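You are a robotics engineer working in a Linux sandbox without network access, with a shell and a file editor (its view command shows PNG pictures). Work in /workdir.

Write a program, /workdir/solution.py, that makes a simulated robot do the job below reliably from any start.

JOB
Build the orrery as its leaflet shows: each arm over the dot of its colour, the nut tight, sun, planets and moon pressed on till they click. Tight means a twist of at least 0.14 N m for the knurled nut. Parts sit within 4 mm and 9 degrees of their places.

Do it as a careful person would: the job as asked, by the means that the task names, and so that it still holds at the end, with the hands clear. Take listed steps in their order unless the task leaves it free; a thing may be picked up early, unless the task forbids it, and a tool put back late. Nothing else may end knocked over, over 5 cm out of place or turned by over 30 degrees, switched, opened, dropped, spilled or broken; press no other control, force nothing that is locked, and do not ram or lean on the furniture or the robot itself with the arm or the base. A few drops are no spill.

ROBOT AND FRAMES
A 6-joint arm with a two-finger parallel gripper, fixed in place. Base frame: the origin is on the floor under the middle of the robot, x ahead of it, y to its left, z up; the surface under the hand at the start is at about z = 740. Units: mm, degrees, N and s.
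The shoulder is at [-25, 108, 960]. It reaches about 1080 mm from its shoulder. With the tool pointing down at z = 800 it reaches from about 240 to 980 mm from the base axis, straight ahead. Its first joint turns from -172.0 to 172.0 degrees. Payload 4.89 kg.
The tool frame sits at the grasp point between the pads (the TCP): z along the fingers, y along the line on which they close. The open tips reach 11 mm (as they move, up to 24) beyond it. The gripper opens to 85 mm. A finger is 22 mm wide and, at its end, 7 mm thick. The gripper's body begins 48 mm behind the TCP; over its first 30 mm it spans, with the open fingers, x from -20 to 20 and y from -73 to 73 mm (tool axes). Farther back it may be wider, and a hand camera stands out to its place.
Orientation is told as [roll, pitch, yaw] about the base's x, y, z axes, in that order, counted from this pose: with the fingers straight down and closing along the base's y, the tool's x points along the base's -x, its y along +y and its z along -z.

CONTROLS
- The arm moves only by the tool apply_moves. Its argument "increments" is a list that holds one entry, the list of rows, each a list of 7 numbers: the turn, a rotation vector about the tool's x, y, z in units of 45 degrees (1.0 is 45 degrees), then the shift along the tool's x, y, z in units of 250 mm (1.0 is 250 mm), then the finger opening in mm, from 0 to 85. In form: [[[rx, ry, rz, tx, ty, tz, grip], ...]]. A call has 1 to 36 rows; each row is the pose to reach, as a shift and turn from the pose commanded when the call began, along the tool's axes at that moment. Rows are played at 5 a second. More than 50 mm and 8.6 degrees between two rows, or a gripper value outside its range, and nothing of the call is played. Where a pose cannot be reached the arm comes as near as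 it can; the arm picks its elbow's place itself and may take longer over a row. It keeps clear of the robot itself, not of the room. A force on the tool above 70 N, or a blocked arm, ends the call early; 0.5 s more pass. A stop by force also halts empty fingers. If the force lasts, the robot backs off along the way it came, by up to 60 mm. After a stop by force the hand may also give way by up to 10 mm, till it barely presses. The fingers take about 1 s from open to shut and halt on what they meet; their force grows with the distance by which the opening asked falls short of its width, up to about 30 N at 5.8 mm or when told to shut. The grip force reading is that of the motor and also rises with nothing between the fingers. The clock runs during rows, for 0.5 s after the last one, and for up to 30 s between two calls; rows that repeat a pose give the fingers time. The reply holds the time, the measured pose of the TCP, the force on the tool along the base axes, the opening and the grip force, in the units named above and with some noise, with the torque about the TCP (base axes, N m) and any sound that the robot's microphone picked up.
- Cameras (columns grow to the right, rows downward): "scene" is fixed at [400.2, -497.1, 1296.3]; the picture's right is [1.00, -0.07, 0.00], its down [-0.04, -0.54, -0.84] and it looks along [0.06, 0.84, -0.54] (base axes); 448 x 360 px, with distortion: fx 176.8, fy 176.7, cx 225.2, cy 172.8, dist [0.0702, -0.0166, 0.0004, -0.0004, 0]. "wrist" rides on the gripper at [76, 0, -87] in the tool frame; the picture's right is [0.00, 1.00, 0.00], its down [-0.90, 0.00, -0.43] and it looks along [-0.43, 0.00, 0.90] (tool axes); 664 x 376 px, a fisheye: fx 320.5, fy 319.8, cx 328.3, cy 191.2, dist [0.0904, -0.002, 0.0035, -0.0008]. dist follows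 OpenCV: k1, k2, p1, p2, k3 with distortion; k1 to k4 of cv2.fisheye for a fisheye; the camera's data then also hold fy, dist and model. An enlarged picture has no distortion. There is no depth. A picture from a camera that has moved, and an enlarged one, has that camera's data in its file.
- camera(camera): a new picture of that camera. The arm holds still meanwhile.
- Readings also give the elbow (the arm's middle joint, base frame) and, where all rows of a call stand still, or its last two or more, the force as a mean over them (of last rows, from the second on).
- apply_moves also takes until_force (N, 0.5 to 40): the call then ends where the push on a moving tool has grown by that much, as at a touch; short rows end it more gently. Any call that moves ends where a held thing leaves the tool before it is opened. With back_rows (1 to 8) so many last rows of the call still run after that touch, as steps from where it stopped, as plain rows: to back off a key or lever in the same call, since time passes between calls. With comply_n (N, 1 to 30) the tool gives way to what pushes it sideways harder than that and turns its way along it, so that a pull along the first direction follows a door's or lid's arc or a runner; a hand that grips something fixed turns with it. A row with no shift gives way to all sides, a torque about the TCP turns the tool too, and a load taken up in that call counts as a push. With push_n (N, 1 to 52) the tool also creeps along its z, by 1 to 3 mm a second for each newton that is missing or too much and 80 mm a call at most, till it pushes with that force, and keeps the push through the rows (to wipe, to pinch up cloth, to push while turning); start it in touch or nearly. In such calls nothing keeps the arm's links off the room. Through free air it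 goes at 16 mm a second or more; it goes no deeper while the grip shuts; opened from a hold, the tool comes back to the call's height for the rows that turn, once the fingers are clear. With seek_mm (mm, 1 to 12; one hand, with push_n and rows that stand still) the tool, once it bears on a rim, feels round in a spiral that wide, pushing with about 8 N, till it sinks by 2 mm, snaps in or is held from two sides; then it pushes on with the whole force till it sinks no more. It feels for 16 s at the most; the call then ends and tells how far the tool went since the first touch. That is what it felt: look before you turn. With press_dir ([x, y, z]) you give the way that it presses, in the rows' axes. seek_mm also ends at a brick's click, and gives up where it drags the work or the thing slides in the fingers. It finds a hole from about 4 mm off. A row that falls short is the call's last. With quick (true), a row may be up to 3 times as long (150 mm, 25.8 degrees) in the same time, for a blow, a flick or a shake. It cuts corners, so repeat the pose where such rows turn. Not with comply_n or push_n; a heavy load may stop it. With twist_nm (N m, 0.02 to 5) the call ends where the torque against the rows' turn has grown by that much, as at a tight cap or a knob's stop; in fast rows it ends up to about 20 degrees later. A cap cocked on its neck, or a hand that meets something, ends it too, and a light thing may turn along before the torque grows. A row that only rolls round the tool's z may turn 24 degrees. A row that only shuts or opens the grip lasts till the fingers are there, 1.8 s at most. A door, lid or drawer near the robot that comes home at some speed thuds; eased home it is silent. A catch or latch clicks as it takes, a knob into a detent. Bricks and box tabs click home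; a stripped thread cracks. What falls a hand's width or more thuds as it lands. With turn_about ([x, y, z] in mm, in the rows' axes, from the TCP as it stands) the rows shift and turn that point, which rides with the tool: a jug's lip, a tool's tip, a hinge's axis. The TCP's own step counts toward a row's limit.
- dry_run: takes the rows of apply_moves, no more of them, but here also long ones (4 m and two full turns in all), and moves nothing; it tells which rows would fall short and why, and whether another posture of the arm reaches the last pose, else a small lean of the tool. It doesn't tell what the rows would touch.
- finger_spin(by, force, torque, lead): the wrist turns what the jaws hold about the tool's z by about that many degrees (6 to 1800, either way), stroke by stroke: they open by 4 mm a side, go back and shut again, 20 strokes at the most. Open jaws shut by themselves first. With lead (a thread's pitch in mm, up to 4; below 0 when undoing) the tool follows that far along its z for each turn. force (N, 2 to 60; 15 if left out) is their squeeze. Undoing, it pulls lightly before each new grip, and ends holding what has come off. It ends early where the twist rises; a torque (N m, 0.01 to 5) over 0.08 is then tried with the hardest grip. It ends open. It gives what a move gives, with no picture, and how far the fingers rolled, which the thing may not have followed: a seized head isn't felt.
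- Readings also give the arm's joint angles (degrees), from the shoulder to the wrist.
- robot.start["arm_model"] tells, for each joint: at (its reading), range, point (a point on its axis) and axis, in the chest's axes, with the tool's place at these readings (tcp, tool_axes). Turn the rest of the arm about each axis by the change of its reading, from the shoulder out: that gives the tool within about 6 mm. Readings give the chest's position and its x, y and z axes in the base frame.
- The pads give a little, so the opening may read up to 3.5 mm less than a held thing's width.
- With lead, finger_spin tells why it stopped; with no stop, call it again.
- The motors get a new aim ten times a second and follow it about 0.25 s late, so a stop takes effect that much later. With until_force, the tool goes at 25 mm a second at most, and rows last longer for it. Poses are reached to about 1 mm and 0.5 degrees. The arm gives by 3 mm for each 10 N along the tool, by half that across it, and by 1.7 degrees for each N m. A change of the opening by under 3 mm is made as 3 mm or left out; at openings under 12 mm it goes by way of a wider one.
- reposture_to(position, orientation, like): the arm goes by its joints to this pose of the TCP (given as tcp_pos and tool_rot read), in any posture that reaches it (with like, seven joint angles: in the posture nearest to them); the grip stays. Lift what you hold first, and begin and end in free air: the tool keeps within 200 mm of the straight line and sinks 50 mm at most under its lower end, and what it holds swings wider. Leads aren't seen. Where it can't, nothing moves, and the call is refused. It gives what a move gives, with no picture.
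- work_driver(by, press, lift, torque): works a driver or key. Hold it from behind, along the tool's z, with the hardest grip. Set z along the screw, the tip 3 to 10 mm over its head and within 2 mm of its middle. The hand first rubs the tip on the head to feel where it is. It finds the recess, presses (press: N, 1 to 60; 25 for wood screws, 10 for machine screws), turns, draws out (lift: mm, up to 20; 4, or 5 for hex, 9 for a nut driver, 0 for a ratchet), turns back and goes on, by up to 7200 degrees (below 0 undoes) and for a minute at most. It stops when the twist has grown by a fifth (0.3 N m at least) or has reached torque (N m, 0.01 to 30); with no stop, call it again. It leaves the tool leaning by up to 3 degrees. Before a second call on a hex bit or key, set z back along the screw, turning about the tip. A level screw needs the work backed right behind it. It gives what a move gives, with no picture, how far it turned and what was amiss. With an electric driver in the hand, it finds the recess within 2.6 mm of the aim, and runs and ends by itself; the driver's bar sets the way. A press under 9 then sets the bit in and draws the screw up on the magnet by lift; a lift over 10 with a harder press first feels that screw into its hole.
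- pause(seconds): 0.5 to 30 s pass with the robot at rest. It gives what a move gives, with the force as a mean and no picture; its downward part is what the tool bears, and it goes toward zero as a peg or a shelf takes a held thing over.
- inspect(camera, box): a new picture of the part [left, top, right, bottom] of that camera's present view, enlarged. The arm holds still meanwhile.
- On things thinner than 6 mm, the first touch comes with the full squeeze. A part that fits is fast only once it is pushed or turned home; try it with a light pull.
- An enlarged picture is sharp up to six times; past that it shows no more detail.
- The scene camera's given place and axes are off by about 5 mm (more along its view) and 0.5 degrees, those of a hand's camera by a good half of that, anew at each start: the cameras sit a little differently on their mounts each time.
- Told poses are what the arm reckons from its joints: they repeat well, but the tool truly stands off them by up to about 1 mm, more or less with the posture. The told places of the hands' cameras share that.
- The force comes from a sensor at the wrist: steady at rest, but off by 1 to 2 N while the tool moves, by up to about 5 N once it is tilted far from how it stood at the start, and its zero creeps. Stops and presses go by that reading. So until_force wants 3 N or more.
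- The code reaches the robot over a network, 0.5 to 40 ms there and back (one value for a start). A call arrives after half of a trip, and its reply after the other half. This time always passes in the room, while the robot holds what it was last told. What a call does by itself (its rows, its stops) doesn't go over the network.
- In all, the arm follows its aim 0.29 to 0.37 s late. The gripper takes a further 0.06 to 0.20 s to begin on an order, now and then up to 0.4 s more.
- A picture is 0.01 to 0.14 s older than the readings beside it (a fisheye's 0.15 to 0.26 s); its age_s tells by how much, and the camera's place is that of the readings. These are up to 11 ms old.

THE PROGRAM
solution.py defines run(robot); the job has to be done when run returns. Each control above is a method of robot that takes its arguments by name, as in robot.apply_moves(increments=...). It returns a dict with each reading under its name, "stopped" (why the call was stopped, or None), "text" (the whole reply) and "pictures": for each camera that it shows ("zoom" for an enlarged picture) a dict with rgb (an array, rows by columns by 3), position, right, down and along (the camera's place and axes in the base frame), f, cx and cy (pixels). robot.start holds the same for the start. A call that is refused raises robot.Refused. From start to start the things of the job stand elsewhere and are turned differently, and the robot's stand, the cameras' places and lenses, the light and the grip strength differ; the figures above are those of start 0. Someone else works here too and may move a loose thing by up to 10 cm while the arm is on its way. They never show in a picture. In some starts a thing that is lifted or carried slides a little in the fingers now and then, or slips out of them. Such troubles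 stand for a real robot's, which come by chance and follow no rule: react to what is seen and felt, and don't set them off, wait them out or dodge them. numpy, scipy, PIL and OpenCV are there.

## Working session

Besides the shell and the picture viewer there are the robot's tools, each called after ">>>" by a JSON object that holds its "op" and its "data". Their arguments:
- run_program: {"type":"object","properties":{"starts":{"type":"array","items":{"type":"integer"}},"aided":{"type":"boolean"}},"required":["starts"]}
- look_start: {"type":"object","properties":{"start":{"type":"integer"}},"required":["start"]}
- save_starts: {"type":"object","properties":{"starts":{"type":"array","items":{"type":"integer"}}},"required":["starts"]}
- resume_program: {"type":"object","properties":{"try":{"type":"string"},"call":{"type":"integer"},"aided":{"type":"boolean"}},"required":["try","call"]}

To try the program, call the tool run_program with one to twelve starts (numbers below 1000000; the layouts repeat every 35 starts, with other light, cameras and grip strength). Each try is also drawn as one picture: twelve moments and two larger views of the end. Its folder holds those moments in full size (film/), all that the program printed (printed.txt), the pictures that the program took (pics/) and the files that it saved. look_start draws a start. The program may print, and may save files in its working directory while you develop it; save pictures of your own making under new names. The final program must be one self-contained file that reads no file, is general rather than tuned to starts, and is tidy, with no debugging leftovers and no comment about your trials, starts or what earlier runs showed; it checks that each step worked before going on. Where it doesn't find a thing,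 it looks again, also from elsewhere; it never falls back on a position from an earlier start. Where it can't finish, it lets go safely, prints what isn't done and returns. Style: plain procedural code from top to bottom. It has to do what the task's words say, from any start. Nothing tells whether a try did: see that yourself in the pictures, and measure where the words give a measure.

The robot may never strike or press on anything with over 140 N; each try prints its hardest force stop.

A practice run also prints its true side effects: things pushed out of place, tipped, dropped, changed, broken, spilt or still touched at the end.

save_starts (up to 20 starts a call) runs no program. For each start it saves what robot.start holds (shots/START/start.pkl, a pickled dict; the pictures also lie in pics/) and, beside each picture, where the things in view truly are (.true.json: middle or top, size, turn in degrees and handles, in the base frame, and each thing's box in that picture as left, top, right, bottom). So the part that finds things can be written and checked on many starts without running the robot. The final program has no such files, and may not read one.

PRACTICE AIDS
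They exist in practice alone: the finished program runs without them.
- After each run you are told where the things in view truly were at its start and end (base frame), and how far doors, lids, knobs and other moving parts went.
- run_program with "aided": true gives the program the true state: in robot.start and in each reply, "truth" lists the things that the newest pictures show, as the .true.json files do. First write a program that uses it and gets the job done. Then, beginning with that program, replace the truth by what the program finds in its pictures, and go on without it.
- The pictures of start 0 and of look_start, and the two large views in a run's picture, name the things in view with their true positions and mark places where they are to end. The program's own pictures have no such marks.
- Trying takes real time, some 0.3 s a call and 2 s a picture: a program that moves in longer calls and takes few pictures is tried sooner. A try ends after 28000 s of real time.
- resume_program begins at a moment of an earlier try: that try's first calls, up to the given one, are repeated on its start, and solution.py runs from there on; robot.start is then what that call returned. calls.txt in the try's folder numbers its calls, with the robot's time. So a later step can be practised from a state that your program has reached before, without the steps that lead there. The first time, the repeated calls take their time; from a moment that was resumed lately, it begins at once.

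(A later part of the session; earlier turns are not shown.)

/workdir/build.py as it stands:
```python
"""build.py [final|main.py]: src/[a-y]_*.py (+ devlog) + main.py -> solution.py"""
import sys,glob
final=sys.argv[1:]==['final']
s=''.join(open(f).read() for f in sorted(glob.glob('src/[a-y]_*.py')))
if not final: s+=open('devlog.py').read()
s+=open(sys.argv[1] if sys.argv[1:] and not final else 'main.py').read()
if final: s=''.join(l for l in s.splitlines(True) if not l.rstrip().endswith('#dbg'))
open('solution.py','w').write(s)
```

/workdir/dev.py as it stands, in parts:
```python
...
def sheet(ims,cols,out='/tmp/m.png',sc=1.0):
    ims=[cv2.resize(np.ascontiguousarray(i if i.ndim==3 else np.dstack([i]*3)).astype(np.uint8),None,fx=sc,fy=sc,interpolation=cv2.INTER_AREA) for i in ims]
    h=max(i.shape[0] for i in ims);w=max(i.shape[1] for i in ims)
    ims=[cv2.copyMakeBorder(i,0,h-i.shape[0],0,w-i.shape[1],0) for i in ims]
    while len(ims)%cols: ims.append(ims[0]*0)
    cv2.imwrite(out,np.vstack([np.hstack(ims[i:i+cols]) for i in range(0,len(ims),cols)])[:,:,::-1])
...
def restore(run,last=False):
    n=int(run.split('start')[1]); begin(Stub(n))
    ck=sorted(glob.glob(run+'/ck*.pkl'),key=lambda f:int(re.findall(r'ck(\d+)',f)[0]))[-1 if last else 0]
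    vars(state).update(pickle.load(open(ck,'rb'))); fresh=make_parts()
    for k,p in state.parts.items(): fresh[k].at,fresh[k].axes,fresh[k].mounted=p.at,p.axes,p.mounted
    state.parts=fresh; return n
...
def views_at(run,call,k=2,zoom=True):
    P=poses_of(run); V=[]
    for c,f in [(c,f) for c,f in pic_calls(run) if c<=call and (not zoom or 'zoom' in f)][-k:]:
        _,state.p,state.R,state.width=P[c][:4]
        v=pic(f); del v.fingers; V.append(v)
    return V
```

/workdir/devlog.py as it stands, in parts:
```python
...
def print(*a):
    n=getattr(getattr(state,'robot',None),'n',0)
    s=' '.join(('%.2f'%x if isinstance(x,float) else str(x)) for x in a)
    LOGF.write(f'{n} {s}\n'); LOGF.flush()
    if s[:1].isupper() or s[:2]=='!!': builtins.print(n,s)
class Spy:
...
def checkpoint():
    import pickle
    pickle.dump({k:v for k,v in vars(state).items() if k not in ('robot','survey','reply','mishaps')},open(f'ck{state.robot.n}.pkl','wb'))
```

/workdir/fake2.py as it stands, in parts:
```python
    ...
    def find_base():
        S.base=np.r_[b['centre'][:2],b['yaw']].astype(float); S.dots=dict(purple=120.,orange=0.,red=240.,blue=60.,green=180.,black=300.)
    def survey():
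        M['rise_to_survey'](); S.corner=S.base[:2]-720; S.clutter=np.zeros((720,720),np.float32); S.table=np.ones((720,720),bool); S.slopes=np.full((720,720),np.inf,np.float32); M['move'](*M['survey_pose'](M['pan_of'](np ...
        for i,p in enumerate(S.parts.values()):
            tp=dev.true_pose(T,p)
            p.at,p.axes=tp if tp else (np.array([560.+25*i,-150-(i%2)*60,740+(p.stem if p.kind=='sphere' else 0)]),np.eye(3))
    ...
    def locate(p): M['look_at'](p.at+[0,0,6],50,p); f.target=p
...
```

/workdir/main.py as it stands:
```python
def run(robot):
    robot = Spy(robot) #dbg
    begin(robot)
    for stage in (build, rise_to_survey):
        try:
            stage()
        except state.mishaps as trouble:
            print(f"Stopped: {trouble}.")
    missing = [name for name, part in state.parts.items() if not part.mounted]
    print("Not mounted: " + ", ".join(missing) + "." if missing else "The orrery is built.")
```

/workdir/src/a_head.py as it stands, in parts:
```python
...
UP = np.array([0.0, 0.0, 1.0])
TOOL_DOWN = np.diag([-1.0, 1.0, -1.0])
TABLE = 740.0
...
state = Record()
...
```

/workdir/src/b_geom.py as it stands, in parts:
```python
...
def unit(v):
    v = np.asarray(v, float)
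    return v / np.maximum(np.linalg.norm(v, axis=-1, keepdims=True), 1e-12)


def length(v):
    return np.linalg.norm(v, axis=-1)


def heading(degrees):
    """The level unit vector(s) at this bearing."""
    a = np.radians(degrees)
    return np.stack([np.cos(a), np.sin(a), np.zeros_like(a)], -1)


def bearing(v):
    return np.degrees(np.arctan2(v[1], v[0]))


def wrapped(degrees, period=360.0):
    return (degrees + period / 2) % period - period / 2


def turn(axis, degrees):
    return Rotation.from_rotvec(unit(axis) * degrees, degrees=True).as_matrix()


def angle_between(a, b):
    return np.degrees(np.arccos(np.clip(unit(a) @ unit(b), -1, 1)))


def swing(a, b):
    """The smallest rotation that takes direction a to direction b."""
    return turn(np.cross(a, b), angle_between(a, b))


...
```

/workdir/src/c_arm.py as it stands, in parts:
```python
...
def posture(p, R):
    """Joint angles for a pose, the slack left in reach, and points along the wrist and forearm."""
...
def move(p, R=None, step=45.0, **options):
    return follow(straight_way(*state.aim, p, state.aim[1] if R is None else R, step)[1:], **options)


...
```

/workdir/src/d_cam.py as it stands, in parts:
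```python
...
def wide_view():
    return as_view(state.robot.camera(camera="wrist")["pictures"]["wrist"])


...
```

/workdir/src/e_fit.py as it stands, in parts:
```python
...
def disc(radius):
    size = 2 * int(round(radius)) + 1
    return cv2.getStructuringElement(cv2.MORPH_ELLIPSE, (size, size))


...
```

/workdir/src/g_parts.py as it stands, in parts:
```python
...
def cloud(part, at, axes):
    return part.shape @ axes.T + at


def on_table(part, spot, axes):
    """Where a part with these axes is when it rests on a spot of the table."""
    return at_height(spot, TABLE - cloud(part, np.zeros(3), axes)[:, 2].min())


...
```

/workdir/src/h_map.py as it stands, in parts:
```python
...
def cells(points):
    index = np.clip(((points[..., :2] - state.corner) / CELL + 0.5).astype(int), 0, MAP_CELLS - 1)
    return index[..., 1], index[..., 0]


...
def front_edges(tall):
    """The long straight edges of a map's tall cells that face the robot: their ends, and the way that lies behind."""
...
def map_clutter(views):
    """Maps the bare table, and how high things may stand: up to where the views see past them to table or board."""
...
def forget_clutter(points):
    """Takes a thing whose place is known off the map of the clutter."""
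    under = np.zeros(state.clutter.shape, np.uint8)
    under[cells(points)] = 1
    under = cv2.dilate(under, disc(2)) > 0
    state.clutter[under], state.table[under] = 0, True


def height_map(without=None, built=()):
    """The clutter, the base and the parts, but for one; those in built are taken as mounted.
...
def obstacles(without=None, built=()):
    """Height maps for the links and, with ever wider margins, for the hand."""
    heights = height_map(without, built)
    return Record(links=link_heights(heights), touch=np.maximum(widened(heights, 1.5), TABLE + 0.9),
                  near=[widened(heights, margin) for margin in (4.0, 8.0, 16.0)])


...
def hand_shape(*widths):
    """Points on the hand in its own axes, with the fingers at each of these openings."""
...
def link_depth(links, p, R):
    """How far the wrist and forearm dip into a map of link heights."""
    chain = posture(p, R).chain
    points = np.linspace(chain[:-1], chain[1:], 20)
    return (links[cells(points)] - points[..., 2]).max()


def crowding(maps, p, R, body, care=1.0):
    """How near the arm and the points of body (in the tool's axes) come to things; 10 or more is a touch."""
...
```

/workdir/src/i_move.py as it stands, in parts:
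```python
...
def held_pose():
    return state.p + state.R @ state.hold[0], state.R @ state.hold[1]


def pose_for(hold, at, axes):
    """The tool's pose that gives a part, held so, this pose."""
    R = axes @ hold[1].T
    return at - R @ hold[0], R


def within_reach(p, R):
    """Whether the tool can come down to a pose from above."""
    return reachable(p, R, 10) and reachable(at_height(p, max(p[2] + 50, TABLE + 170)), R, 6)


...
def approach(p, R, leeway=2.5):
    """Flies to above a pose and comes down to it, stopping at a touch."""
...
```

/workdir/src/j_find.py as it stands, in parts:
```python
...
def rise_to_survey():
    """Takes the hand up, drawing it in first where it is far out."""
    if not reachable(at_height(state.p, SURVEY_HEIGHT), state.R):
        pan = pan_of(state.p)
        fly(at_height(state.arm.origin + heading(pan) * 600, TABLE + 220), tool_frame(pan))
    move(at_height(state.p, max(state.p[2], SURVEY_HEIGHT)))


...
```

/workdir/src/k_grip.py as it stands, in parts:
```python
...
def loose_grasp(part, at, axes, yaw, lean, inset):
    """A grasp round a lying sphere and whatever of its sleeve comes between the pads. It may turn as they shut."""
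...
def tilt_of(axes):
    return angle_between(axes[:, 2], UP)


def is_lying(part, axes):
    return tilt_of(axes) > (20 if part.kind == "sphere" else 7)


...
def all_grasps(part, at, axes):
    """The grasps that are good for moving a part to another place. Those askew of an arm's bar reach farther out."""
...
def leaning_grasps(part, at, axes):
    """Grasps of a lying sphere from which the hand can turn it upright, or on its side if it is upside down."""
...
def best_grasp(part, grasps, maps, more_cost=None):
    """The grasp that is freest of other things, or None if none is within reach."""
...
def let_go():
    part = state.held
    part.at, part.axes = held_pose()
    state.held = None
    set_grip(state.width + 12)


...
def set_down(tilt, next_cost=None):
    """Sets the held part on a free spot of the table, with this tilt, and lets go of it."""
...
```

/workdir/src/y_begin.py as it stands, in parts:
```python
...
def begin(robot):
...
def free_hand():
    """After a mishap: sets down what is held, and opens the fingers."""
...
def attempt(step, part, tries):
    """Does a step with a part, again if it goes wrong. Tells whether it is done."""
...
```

>>> {"op": "resume_program", "data": {"try": "060_start213", "call": 238}}

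```text
start 213: the program ran to its end; ended at 691 s after 63 calls; force stops 0; side effects: none; picture: runs/062_start213/film.png
truly, at the start (base frame, mm): orrery base middle [637.0, 283.0, 812.0], turned -45.0 degrees; gear wheel middle [686.0, -115.0, 745.0], turned -147.0 degrees; purple arm middle [524.0, 403.0, 786.0], turned 72.0 degrees; orange arm middle [442.0, 460.0, 780.0], turned -149.0 degrees; red arm middle [429.0, 570.0, 774.0], turned 45.0 degrees; blue arm middle [443.0, 236.0, 768.0], turned -32.0 degrees; green arm middle [724.0, 456.0, 762.0], turned -140.0 degrees; black arm middle [789.0, 335.0, 756.0], turned 97.0 degrees; purple planet middle [581.0, 155.0, 755.0], turned -75.0 degrees; orange planet middle [637.0, -91.0, 752.0], turned -58.0 degrees; white moon middle [831.0, 255.0, 746.0], turned -103.0 degrees; black planet middle [720.0, 366.0, 746.0], turned 3.0 degrees; knurled nut middle [586.0, 513.0, 746.0], turned -38.0 degrees; yellow sun middle [707.0, 229.0, 758.0], turned 177.0 degrees; green candle middle [226.0, 438.0, 795.0], turned -45.0 degrees; green candle middle [269.0, 481.0, 795.0], turned -45.0 degrees
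truly, at the end (base frame, mm): orrery base middle [637.0, 283.0, 812.0], turned -45.0 degrees; gear wheel middle [686.0, -115.0, 745.0], turned -147.0 degrees; purple arm middle [524.0, 403.0, 786.0], turned 72.0 degrees; orange arm middle [442.0, 460.0, 780.0], turned -149.0 degrees; red arm middle [429.0, 570.0, 774.0], turned 45.0 degrees; blue arm middle [443.0, 236.0, 768.0], turned -32.0 degrees; green arm middle [724.0, 456.0, 762.0], turned -140.0 degrees; black arm middle [789.0, 335.0, 756.0], turned 97.0 degrees; purple planet middle [581.0, 155.0, 755.0], turned -75.0 degrees; orange planet middle [636.0, 103.0, 759.0], turned -30.0 degrees; red planet middle [756.0, -102.0, 753.0], turned -179.0 degrees; blue planet middle [876.0, 150.0, 755.0], turned 127.0 degrees; white moon middle [1080.0, 147.0, 746.0], turned -142.0 degrees; green planet middle [888.0, 211.0, 754.0], turned 37.0 degrees; black planet middle [697.0, 524.0, 752.0], turned 43.0 degrees; knurled nut middle [586.0, 513.0, 746.0], turned -38.0 degrees
50 Moon: there is no way to take the moon for mounting.
55 Moon: there is no way to take the moon for mounting.
60 Moon: there is no way to take the moon for mounting.
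```

```bash
cd /workdir && cp final_060.py solution.py; d=$(ls -d runs/062*); echo $d; grep -v 'survey [^m]' $d/log.txt | head -60
```

```text
runs/062_start213
13 calibrate [636.4 284.3  14.7] [-0.7 -2.1  0.5 -0.   0.2 -0.1] 0.10
44 survey moon [1078.4  154.3  745.4]
50 see moon 1.00 [1077.6  152.1  744.6] 88.04
50 ready? moon lying 1000.0 174.8
50 Moon: there is no way to take the moon for mounting.
55 see moon 0.99 [1076.7  152.3  745.3] 87.42
55 ready? moon lying 1000.0 173.2
55 Moon: there is no way to take the moon for mounting.
60 see moon 1.00 [1077.   152.1  744.9] 87.93
60 ready? moon lying 1000.0 124.0
60 Moon: there is no way to take the moon for mounting.
60 done False
```

```bash
cd /workdir && sed -n '/^def checkpoint/,/^def \|^class/p' devlog.py | head -8; cat > t_l6.py <<'E'
from t_rank import *
run='runs/062_start213'; n=restore(run); state.flight,state.barred=[],[]
V=views_at(run,44,20,zoom=False); map_clutter(V[0::2]+V[1::2])
state.p=np.array([600,200,1000.]); state.R=TOOL_DOWN; state.aim=(state.p,state.R)
part=state.parts['moon']; part.at=np.array([1077.1,152.1,745]); part.axes=swing(UP,heading(128)+UP*0.035)
forget_clutter(cloud(part,part.at,part.axes)); maps=obstacles(part); print(state.slopes[cells(part.at)])
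def jet(H,top=200):
    h=np.clip((H-TABLE)/top,0,1); im=cv2.applyColorMap((h*255).astype(np.uint8),cv2.COLORMAP_JET)[:,:,::-1].copy(); im[h==0]=50; return im
ims=[cv2.resize(jet(height_map(part),300),(390,390))]
G=all_grasps(part,part.at,part.axes); best_grasp(part,G,maps)
G=sorted([g for g in G if within_reach(g.p,g.R)],key=lambda g:g.cost)
for g in G[:3]:
    im=jet(height_map(part))
    pts=g.p+hand_shape(round(g.width),round(g.opening))@g.R.T; d=maps.touch[cells(pts)]-pts[:,2]
    print('%.1f'%g.cost,'dir %.0f lean %.0f'%(bearing(g.R[:,2]),angle_between(g.R[:,2],-UP)),'link %.0f'%link_depth(maps.links,g.p,g.R),(d>0).sum(),d.max().round(1),pts[d.argmax()],g.leeway)
    im[cells(pts[::5])]=(170,170,170); im[cells(pts[d>0])]=(255,0,255)
    r,c=cells(part.at); ims.append(cv2.resize(im[r-65:r+65,c-75:c+55],None,fx=3,fy=3,interpolation=0))
sheet(ims,4)
E
python3 t_l6.py
```

```text
def checkpoint():
    import pickle
    pickle.dump({k:v for k,v in vars(state).items() if k not in ('robot','survey','reply','mishaps')},open(f'ck{state.robot.n}.pkl','wb'))
754.0
99.3 dir -22 lean 42 link 23 191 20.1 [1087.89  165.54  746.52] 3.0254037472492605
184.4 dir -22 lean 45 link 36 185 19.8 [1087.81  165.58  746.79] 3.2
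681.6 dir 23 lean 42 link 77 54 19.5 [1083.76  175.78  756.88] 3.0254037472492605
```

View /tmp/m.png

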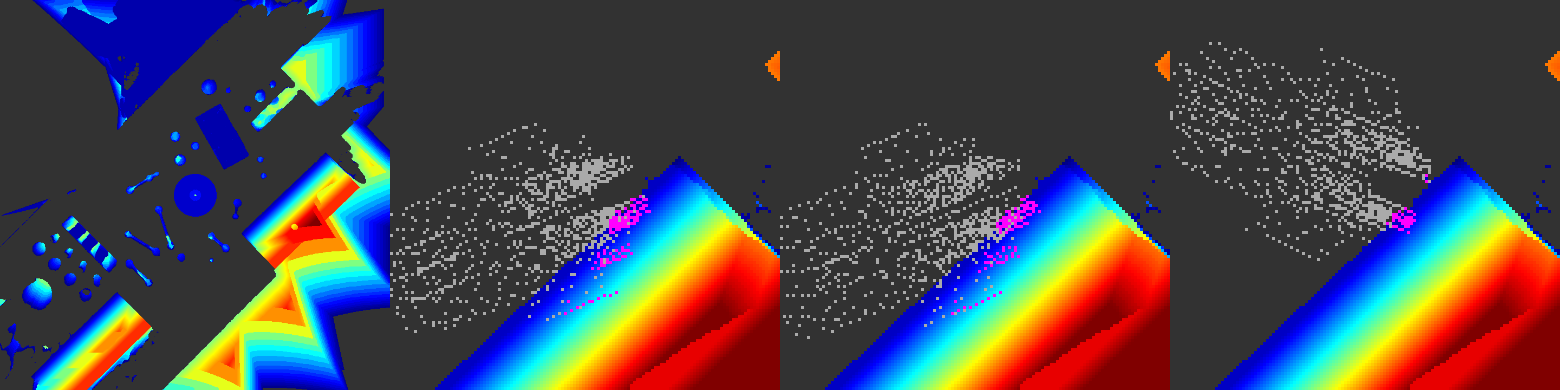

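```bash
cd /workdir && cat >> t_l6.py <<'E'
im=jet(height_map(part),300)
for g in G:
    ch=posture(g.p,g.R).chain; pts=np.linspace(ch[:-1],ch[1:],20).reshape(-1,3); d=maps.links[cells(pts)]-pts[:,2]
    print('%.1f'%g.cost,'dir %.0f lean %.0f'%(bearing(g.R[:,2]),angle_between(g.R[:,2],-UP)),d.max().round(),pts[d.argmax()].round(),ch.round().tolist())
    im[cells(np.linspace(ch[:-1],ch[1:],200))]=(255,0,255)
sheet([im[60:420,250:650]],1,sc=2)
E
python3 t_l6.py | tail -8
```

```text
99.3 dir -22 lean 42 23.0 [852.  79. 884.] [[918.0, 213.0, 947.0], [840.0, 206.0, 884.0], [852.0, 79.0, 884.0], [480.0, 45.0, 1005.0]]
184.4 dir -22 lean 45 36.0 [846.  83. 871.] [[908.0, 217.0, 938.0], [834.0, 209.0, 871.0], [846.0, 83.0, 871.0], [480.0, 48.0, 1006.0]]
681.6 dir 23 lean 42 77.0 [841.  32. 884.] [[922.0, 81.0, 947.0], [845.0, 85.0, 884.0], [837.0, -41.0, 884.0], [477.0, -19.0, 1039.0]]
721.7 dir 8 lean 42 79.0 [833.  -3. 880.] [[909.0, 123.0, 947.0], [834.0, 124.0, 880.0], [833.0, -3.0, 880.0], [477.0, 2.0, 1044.0]]
723.7 dir -7 lean 42 79.0 [838.  38. 880.] [[907.0, 168.0, 947.0], [833.0, 165.0, 880.0], [838.0, 38.0, 880.0], [478.0, 24.0, 1034.0]]
745.1 dir 38 lean 42 81.0 [860.  32. 892.] [[946.0, 43.0, 947.0], [862.0, 52.0, 892.0], [849.0, -74.0, 892.0], [480.0, -36.0, 1017.0]]
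891.0 dir 23 lean 45 88.0 [836.  42. 871.] [[913.0, 77.0, 938.0], [838.0, 82.0, 871.0], [830.0, -45.0, 871.0], [477.0, -21.0, 1040.0]]
994.0 dir 38 lean 45 93.0 [855.  26. 879.] [[938.0, 37.0, 938.0], [857.0, 46.0, 879.0], [843.0, -80.0, 879.0], [479.0, -40.0, 1019.0]]
```

View /tmp/m.png

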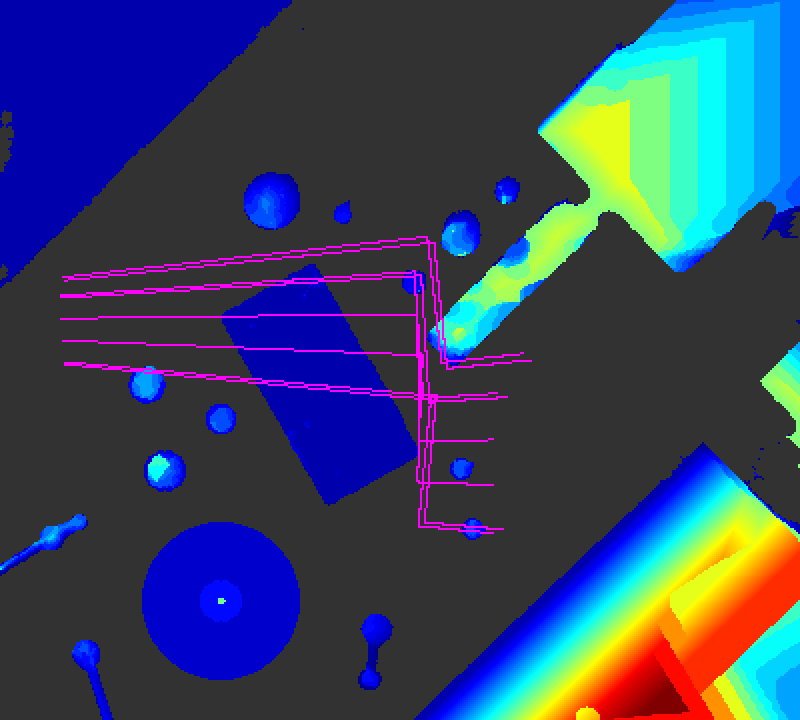

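```bash
cd /workdir && cat > t_l7.py <<'E'
from t_rank import *
for run in ('runs/062_start213','runs/057_start148','runs/057_start150'):
    n=restore(run); state.flight,state.barred=[],[]
    V=views_at(run,44,20,zoom=False); old=state.clutter.copy(); map_clutter(V[0::2]+V[1::2]); base=np.minimum(state.clutter,np.where(old>0,9999,0)).astype(np.float32); slopes=state.slopes
    state.p=np.array([600,200,1000.]); state.R=TOOL_DOWN; state.aim=(state.p,state.R)
    E=[e for e in front_edges(cv2.morphologyEx((old>TABLE+50).astype(np.uint8),cv2.MORPH_OPEN,disc(4)))]
    a,b,back=min(E,key=lambda e:length(((e[0]+e[1])/2)[:2]-state.base[:2]))
    for name in ('moon','blue planet','orange planet'):
        part=state.parts[name]; keep=part.at,part.axes; out=[]
        for s in (0.25,0.5,0.7,0.9):
            tilt=88 if name=='moon' else 77
            part.axes=swing(UP,unit(b-a)*np.sin(np.radians(tilt))+UP*np.cos(np.radians(tilt))); part.at=on_table(part,a+(b-a)*s-back*(0.55*part.radius-1),part.axes)
            r=[]
            for sl in (slopes*np.inf,slopes):
                state.slopes=sl; state.clutter=base.copy(); forget_clutter(cloud(part,part.at,part.axes)); maps=obstacles(part)
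                g=best_grasp(part,all_grasps(part,part.at,part.axes),maps); h=best_grasp(part,leaning_grasps(part,part.at,part.axes),maps)
                r.append('-' if not g else '%.0f(l%.0f c%.0f)/%.0f'%(g.cost,angle_between(g.R[:,2],-UP),abs(wrapped(bearing(g.R[:,1])-bearing(b-a),180)),h.cost if h else 999))
            out.append(' > '.join(r))
        print(n,name[:4],' | '.join(out)); part.at,part.axes=keep
E
python3 t_l7.py
```

```text
213 moon 222(l45 c30)/999 > 63(l45 c60)/999 | 114(l45 c0)/927 > 36(l45 c0)/162 | 112(l45 c0)/715 > 34(l45 c15)/162 | 156(l45 c15)/444 > 34(l0 c0)/136
213 blue 151(l45 c30)/999 > 52(l42 c45)/999 | 87(l45 c0)/675 > 29(l45 c0)/166 | 88(l45 c0)/660 > 28(l45 c0)/167 | 123(l45 c15)/401 > 28(l0 c0)/154
213 oran 132(l45 c30)/999 > 47(l45 c30)/999 | 59(l45 c0)/630 > 23(l45 c0)/179 | 58(l45 c0)/623 > 22(l0 c0)/178 | 94(l45 c15)/377 > 22(l0 c0)/165
148 moon 332(l30 c0)/911 > 54(l0 c0)/186 | 121(l45 c0)/915 > 37(l0 c0)/182 | 172(l45 c15)/675 > 38(l0 c0)/166 | 225(l30 c15)/999 > 34(l0 c15)/999
148 blue 241(l30 c0)/762 > 47(l0 c0)/258 | 100(l45 c0)/669 > 33(l0 c0)/185 | 148(l45 c15)/639 > 37(l0 c0)/170 | 170(l30 c0)/397 > 27(l0 c0)/156
148 oran 178(l30 c0)/754 > 35(l0 c0)/313 | 90(l45 c0)/634 > 30(l0 c15)/195 | 122(l45 c15)/613 > 29(l0 c15)/183 | 109(l30 c0)/368 > 22(l0 c0)/167
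150 moon 116(l45 c0)/999 > 35(l45 c0)/999 | 113(l45 c15)/915 > 35(l45 c15)/169 | 144(l45 c15)/701 > 41(l45 c15)/169 | 221(l42 c15)/390 > 59(l15 c15)/135
150 blue 84(l45 c0)/999 > 28(l45 c0)/999 | 87(l45 c15)/762 > 30(l45 c15)/175 | 118(l45 c15)/652 > 32(l30 c0)/166 | 105(l42 c15)/387 > 28(l0 c15)/152
150 oran 56(l45 c0)/999 > 22(l45 c0)/999 | 64(l42 c0)/693 > 23(l30 c0)/188 | 76(l30 c0)/619 > 23(l30 c0)/178 | 78(l42 c15)/364 > 22(l0 c0)/163
```

```bash
cd /workdir && cat > m_foot2.py <<'E'
_take = take
def take(part, grasp):
    try: _take(part, grasp)
    except Trouble:
        print('STOP', state.p, state.reply['stopped'], state.reply['ft_force']); wide_view()
        raise
def lay(part, s):
    E = list(front_edges(cv2.morphologyEx((state.clutter > TABLE + 50).astype(np.uint8), cv2.MORPH_OPEN, disc(4))))
    a, b, back = min(E, key=lambda e: length(((e[0] + e[1]) / 2)[:2] - state.base[:2]))
    locate(part)
    if not is_lying(part, part.axes): return False
    G = [loose_grasp(part, part.at, part.axes, bearing(part.axes[:, 2]) + off, 45, 11) for off in (90, 270)]
    g = best_grasp(part, G, obstacles(part))
    if not g or g.cost > 25: return False
    take(part, g)
    at, axes = held_pose()
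    axes = turn(UP, bearing(back) - bearing(state.R[:, 2])) @ axes
    part.at = on_table(part, a + (b - a) * s - back * (0.55 * part.radius - 1), axes)
    p, R = pose_for(state.hold, part.at, axes)
    c = crowding(obstacles(part), p, R, hand_shape(round(state.width + 12))) if within_reach(p, R) else 999
    print('LAY', part.name, part.at, c)
    if c > 50:
        set_down(tilt_of(axes)); return False
    approach(p + UP * 15 - back * 4, R)
    move(p - UP * 5 - back * 4, R, step=2, until_force=3)
    move(state.p + UP * 1.0); move(state.p + back * 7, step=2, until_force=3)
    let_go(); move(state.p + UP * 30 - back * 10)
    return True
def run(robot):
    begin(Spy(robot))
    find_base(); survey(); laid = []; spots = [0.5, 0.68, 0.86]
    for name in ('moon', 'red planet', 'blue planet', 'black planet', 'green planet', 'orange planet'):
        if len(laid) < 3:
            try:
                if lay(state.parts[name], spots[len(laid)]): laid.append(name)
            except Trouble as t: print('lay', t); free_hand()
    survey(); checkpoint()
    for name in reversed(laid):
        print('Recovered %s %s.' % (name, attempt(make_ready, state.parts[name], 4)))
    rise_to_survey()
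E
python3 build.py m_foot2.py
```

```text
(no output)
```

>>> {"op": "run_program", "data": {"starts": [148,167,170]}}

```text
start 148: the program ran to its end; ended at 313 s after 148 calls; force stops 0; side effects: none; picture: runs/063_start148/film.png
truly, at the start (base frame, mm): orrery base middle [706.0, 74.0, 812.0], turned -86.0 degrees; gear wheel middle [562.0, -94.0, 745.0], turned -105.0 degrees; purple arm middle [496.0, 195.0, 786.0], turned 95.0 degrees; orange arm middle [748.0, 379.0, 780.0], turned 2.0 degrees; red arm middle [701.0, 439.0, 774.0], turned -6.0 degrees; blue arm middle [782.0, 312.0, 768.0], turned 17.0 degrees; green arm middle [734.0, 206.0, 762.0], turned -25.0 degrees; black arm middle [552.0, 6.0, 756.0], turned -176.0 degrees; purple planet middle [611.0, -72.0, 755.0], turned -177.0 degrees; orange planet middle [718.0, -154.0, 765.0], turned 26.0 degrees; red planet middle [765.0, -83.0, 747.0], turned 75.0 degrees; blue planet middle [569.0, -225.0, 749.0], turned 166.0 degrees; knurled nut middle [782.0, -45.0, 746.0], turned 20.0 degrees; yellow sun middle [891.0, -168.0, 755.0], turned 162.0 degrees; green candle middle [520.0, 500.0, 795.0], turned -90.0 degrees; green candle middle [460.0, 500.0, 795.0], turned -90.0 degrees
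truly, at the end (base frame, mm): orrery base middle [706.0, 74.0, 812.0], turned -86.0 degrees; gear wheel middle [562.0, -94.0, 745.0], turned -105.0 degrees; purple arm middle [496.0, 195.0, 786.0], turned 95.0 degrees; orange arm middle [748.0, 379.0, 780.0], turned 2.0 degrees; red arm middle [701.0, 439.0, 774.0], turned -6.0 degrees; blue arm middle [782.0, 312.0, 768.0], turned 17.0 degrees; green arm middle [734.0, 206.0, 762.0], turned -25.0 degrees; black arm middle [552.0, 6.0, 756.0], turned -176.0 degrees; purple planet middle [611.0, -72.0, 755.0], turned -177.0 degrees; orange planet middle [718.0, -154.0, 765.0], turned 26.0 degrees; blue planet middle [569.0, -225.0, 749.0], turned 166.0 degrees; white moon middle [889.0, -118.0, 746.0], turned -19.0 degrees; green planet middle [896.0, -10.0, 748.0], turned -146.0 degrees; black planet middle [776.0, 256.0, 752.0], turned 164.0 degrees; knurled nut middle [782.0, -45.0, 746.0], turned 20.0 degrees; yellow sun middle [891.0, -168.0, 755.0], turned 162.0 degrees
67 LAY black planet [926.5 -48.3 747.3] 44.12
147 Recovered black planet True.

start 167: the program ran to its end; ended at 432 s after 181 calls; force stops 0; side effects: none; picture: runs/063_start167/film.png
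truly, at the start (base frame, mm): orrery base middle [687.0, 324.0, 812.0], turned -39.0 degrees; gear wheel middle [992.0, 117.0, 745.0], turned 30.0 degrees; purple arm middle [424.0, 248.0, 786.0], turned -64.0 degrees; orange arm middle [477.0, 509.0, 780.0], turned 36.0 degrees; red arm middle [457.0, 616.0, 774.0], turned 8.0 degrees; blue arm middle [479.0, 431.0, 768.0], turned 45.0 degrees; green arm middle [745.0, 490.0, 762.0], turned -39.0 degrees; black arm middle [600.0, 474.0, 756.0], turned 112.0 degrees; purple planet middle [728.0, 98.0, 755.0], turned 7.0 degrees; orange planet middle [762.0, 36.0, 752.0], turned 101.0 degrees; blue planet middle [633.0, 201.0, 749.0], turned 177.0 degrees; white moon middle [489.0, 283.0, 746.0], turned 112.0 degrees; green planet middle [872.0, 274.0, 748.0], turned -142.0 degrees; knurled nut middle [825.0, 398.0, 746.0], turned 98.0 degrees; yellow sun middle [742.0, 232.0, 756.0], turned -134.0 degrees; green candle middle [304.0, 516.0, 795.0], turned -45.0 degrees
truly, at the end (base frame, mm): orrery base middle [687.0, 324.0, 812.0], turned -39.0 degrees; gear wheel middle [992.0, 117.0, 745.0], turned 30.0 degrees; purple arm middle [424.0, 248.0, 786.0], turned -64.0 degrees; orange arm middle [477.0, 509.0, 780.0], turned 36.0 degrees; red arm middle [457.0, 616.0, 774.0], turned 8.0 degrees; blue arm middle [479.0, 431.0, 768.0], turned 45.0 degrees; green arm middle [745.0, 490.0, 762.0], turned -39.0 degrees; black arm middle [600.0, 474.0, 756.0], turned 112.0 degrees; purple planet middle [728.0, 98.0, 755.0], turned 7.0 degrees; orange planet middle [646.0, 158.0, 752.0], turned 61.0 degrees; red planet middle [553.0, 426.0, 747.0], turned 163.0 degrees; white moon middle [520.0, 360.0, 751.0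], turned -159.0 degrees; green planet middle [872.0, 274.0, 748.0], turned -142.0 degrees; black planet middle [938.0, 181.0, 758.0], turned -127.0 degrees; knurled nut middle [825.0, 398.0, 746.0], turned 98.0 degrees; yellow sun middle [742.0, 232.0, 756.0], turned -134.0 degrees
53 LAY moon [943.7 357.7 746.8] 20.47
71 LAY red planet [886.3 408.6 748.4] 154.24
85 LAY blue planet [885.3 407.6 751.2] 143.13
103 STOP [864.4 267.3 774.4] stopped in row 14: the force on the tool changed by as much as was asked; the commanded pose now lies on the row's line, as far along as the tool got [-1.4, 1.3, -0.5]
112 LAY orange planet [883.7 405.7 755.1] 143.77
180 Recovered moon True.

start 170: the program ran to its end; ended at 428 s after 196 calls; force stops 0; side effects: none; picture: runs/063_start170/film.png
truly, at the start (base frame, mm): orrery base middle [712.0, 418.0, 812.0], turned -42.0 degrees; gear wheel middle [701.0, 77.0, 745.0], turned -166.0 degrees; purple arm middle [519.0, 517.0, 786.0], turned 46.0 degrees; orange arm middle [396.0, 486.0, 780.0], turned -128.0 degrees; red arm middle [556.0, 347.0, 774.0], turned -52.0 degrees; blue arm middle [594.0, 676.0, 768.0], turned -126.0 degrees; green arm middle [700.0, 607.0, 762.0], turned 11.0 degrees; black arm middle [578.0, 216.0, 756.0], turned -51.0 degrees; purple planet middle [772.0, 293.0, 755.0], turned 100.0 degrees; orange planet middle [860.0, 481.0, 753.0], turned -73.0 degrees; blue planet middle [882.0, 235.0, 761.0], turned 138.0 degrees; green planet middle [833.0, 102.0, 748.0], turned -137.0 degrees; black planet middle [906.0, 375.0, 746.0], turned -120.0 degrees; knurled nut middle [847.0, 369.0, 746.0], turned 124.0 degrees; green candle middle [219.0, 502.0, 795.0], turned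 -45.0 degrees; green candle middle [262.0, 545.0, 795.0], turned -45.0 degrees
truly, at the end (base frame, mm): orrery base middle [712.0, 418.0, 812.0], turned -42.0 degrees; gear wheel middle [701.0, 77.0, 745.0], turned -166.0 degrees; purple arm middle [519.0, 517.0, 786.0], turned 46.0 degrees; orange arm middle [396.0, 486.0, 780.0], turned -128.0 degrees; red arm middle [556.0, 347.0, 774.0], turned -52.0 degrees; blue arm middle [594.0, 676.0, 768.0], turned -126.0 degrees; green arm middle [700.0, 607.0, 762.0], turned 11.0 degrees; black arm middle [578.0, 216.0, 756.0], turned -51.0 degrees; purple planet middle [772.0, 293.0, 755.0], turned 100.0 degrees; red planet middle [943.0, 202.0, 747.0], turned -142.0 degrees; blue planet middle [712.0, 233.0, 749.0], turned 178.0 degrees; white moon middle [956.0, 429.0, 746.0], turned -135.0 degrees; green planet middle [833.0, 102.0, 748.0], turned -137.0 degrees; black planet middle [645.0, 259.0, 746.0], turned -120.0 degrees; knurled nut middle [847.0, 369.0, 746.0], turned 124.0 degrees; yellow sun middle [989.0, 199.0, 756.0], turned -45.0 degrees
54 LAY moon [948.8 432.3 746.6] 36.07
74 LAY blue planet [892.3 483.6 750.5] 81.09
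88 LAY black planet [893.7 485.  748. ] 73.57
169 STOP [952.9 426.8 780. ] stopped in row 19: the force on the tool changed by as much as was asked; the commanded pose now lies on the row's line, as far along as the tool got [0.5, -0.5, -0.1]
170 Moon: the hand met something on its way down.
176 STOP [952.8 427.1 777.5] stopped in row 19: the force on the tool changed by as much as was asked; the commanded pose now lies on the row's line, as far along as the tool got [0.9, 0.0, -0.8]
177 Moon: the hand met something on its way down.
185 STOP [950.6 427.1 782.8] stopped in row 20: the force on the tool changed by as much as was asked; the commanded pose now lies on the row's line, as far along as the tool got [0.8, 0.4, -0.4]
186 Moon: the hand met something on its way down.
193 STOP [953.1 427.2 772. ] stopped in row 20: the force on the tool changed by as much as was asked; the commanded pose now lies on the row's line, as far along as the tool got [0.5, -1.5, -0.1]
194 Moon: the hand met something on its way down.
194 Recovered moon False.
```

```bash
cd /workdir && cp final_060.py solution.py; for d in runs/063*; do echo $d; grep 'LAY\| lay' $d/log.txt; awk '/survey sun/{k++} k>=2' $d/log.txt | grep 'take\|STOP\|short\|Recov\|: \|width' | cut -c1-130; done
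```

```text
runs/063_start148
67 LAY black planet [926.5 -48.3 747.3] 44.12
120 take black planet cost 22.8 lean 0 25.60 [910.1 -48.  765.8]
123 width 13.30 14.60
133 take black planet cost 0.5 lean 42 25.00 [769.5 257.8 766.9]
136 width 14.00 14.00
147 Recovered black planet True.
runs/063_start167
53 LAY moon [943.7 357.7 746.8] 20.47
71 LAY red planet [886.3 408.6 748.4] 154.24
85 LAY blue planet [885.3 407.6 751.2] 143.13
104 lay the hand met something on its way down
112 LAY orange planet [883.7 405.7 755.1] 143.77
153 take moon cost 47.1 lean 42 32.82 [942.3 345.6 766.9]
156 width 21.20 21.82
166 take moon cost 0.9 lean 48 23.00 [507.1 359.5 765.8]
169 width 11.50 12.00
180 Recovered moon True.
runs/063_start170
54 LAY moon [948.8 432.3 746.6] 36.07
74 LAY blue planet [892.3 483.6 750.5] 81.09
88 LAY black planet [893.7 485.  748. ] 73.57
167 take moon cost 26.5 lean 30 32.84 [953.2 427.1 768. ]
169 short [-0.3 -0.3 12. ]
169 STOP [952.9 426.8 780. ] stopped in row 19: the force on the tool changed by as much as was asked; the commanded pose now lies
170 Moon: the hand met something on its way down.
174 take moon cost 26.3 lean 30 32.79 [953.1 427.2 768. ]
176 short [-0.3 -0.1  9.5]
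176 STOP [952.8 427.1 777.5] stopped in row 19: the force on the tool changed by as much as was asked; the commanded pose now lies
177 Moon: the hand met something on its way down.
183 take moon cost 29.0 lean 30 33.50 [950.1 427.1 768. ]
185 short [ 0.5  0.  14.8]
185 STOP [950.6 427.1 782.8] stopped in row 20: the force on the tool changed by as much as was asked; the commanded pose now lies
186 Moon: the hand met something on its way down.
191 take moon cost 31.8 lean 30 32.83 [953.3 427.2 768. ]
193 short [-0.2  0.   4. ]
193 STOP [953.1 427.2 772. ] stopped in row 20: the force on the tool changed by as much as was asked; the commanded pose now lies
194 Moon: the hand met something on its way down.
194 Recovered moon False.
```

```bash
cd /workdir && cmp solution.py final_060.py && echo same; diff -r src src_060; ls runs | tail -15; ls runs/063_start170 runs/063_start170/pics | head -80
```

```text
same
diff -r src/h_map.py src_060/h_map.py
42,44c42,43
<     """How high the leaflets stand at least and at most. They lean back and overhang the table behind their foot."""
<     grid = level_grid(state.corner, MAP_CELLS, CELL, TABLE)
<     least, most = np.zeros_like(heights), np.full_like(heights, np.inf)
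---
>     """How high the leaflets stand. They lean back from their front edge and overhang the table behind their foot."""
>     grid, leaflets = level_grid(state.corner, MAP_CELLS, CELL, TABLE), np.zeros_like(heights)
50,53c49,51
<             under = (aside < length(b - a) / 2 + 5) & (depth > -26) & (depth < LEAFLET_DEPTH)
<             least[under] = np.maximum(least[under], np.minimum(LEAFLET_SLOPE * depth[under], LEAFLET_HEIGHT))
<             most[under] = np.maximum(4 + 1.3 * LEAFLET_SLOPE * depth[under], 14)
<     return least, most
---
>             under = (aside < length(b - a) / 2 + 5) & (depth < LEAFLET_DEPTH)
>             leaflets[under] = np.maximum(leaflets[under], np.minimum(LEAFLET_SLOPE * depth[under], LEAFLET_HEIGHT))
>     return leaflets
74,76c72,73
<     least, most = leaflet_heights(views, heights)
<     heights = np.maximum(heights, least)
<     state.clutter, state.slopes = (TABLE + heights) * (heights > 0), TABLE + most
---
>     heights = np.maximum(heights, leaflet_heights(views, heights))
>     state.clutter = (TABLE + heights) * (heights > 0)
90,93c87
<     """The clutter, the base and the parts, but for one; those in built are taken as mounted.
< 
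<     A leaflet counts as a wall, unless that one part lies at its foot.
<     """
---
>     """The clutter, the base and the parts, but for one; those in built are taken as mounted."""
95,96d88
<     if without and without.at is not None and state.slopes[cells(without.at)] < np.inf:
<         heights = np.minimum(heights, state.slopes)
058_start209
059_start196
060_start211
060_start213
060_start215
060_start219
060_start223
060_start225
060_start227
060_start231
061_start213
062_start213
063_start148
063_start167
063_start170
runs/063_start170:
calls.txt
ck137.pkl
film
film.png
log.txt
n0050_moon.jpg
n0065_red_planet.jpg
n0070_blue_planet.jpg
n0084_black_planet.jpg
n0099_green_planet.jpg
n0105_orange_planet.jpg
n0141_moon.jpg
n0141_moon_not_there.jpg
n0153_moon.jpg
n0153_moon_not_there.jpg
n0158_moon.jpg
n0158_moon_not_there.jpg
n0162_moon.jpg
n0162_moon_not_there.jpg
n0167_moon.jpg
n0174_moon.jpg
n0183_moon.jpg
n0191_moon.jpg
pics
poses.pkl
printed.txt
solution.py

runs/063_start170/pics:
000_scene.json
000_scene.png
000_wrist.json
000_wrist.png
003_wrist.json
003_wrist.png
006_zoom.json
006_zoom.png
008_zoom.json
008_zoom.png
011_zoom.json
011_zoom.png
013_zoom.json
013_zoom.png
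016_zoom.json
016_zoom.png
020_wrist.json
020_wrist.png
021_zoom.json
021_zoom.png
023_wrist.json
023_wrist.png
024_zoom.json
024_zoom.png
026_wrist.json
026_wrist.png
027_zoom.json
027_zoom.png
030_wrist.json
030_wrist.png
031_zoom.json
031_zoom.png
033_wrist.json
033_wrist.png
034_zoom.json
034_zoom.png
037_wrist.json
037_wrist.png
038_zoom.json
038_zoom.png
040_wrist.json
040_wrist.png
041_zoom.json
041_zoom.png
043_wrist.json
043_wrist.png
044_zoom.json
044_zoom.png
047_wrist.json
047_wrist.png
```

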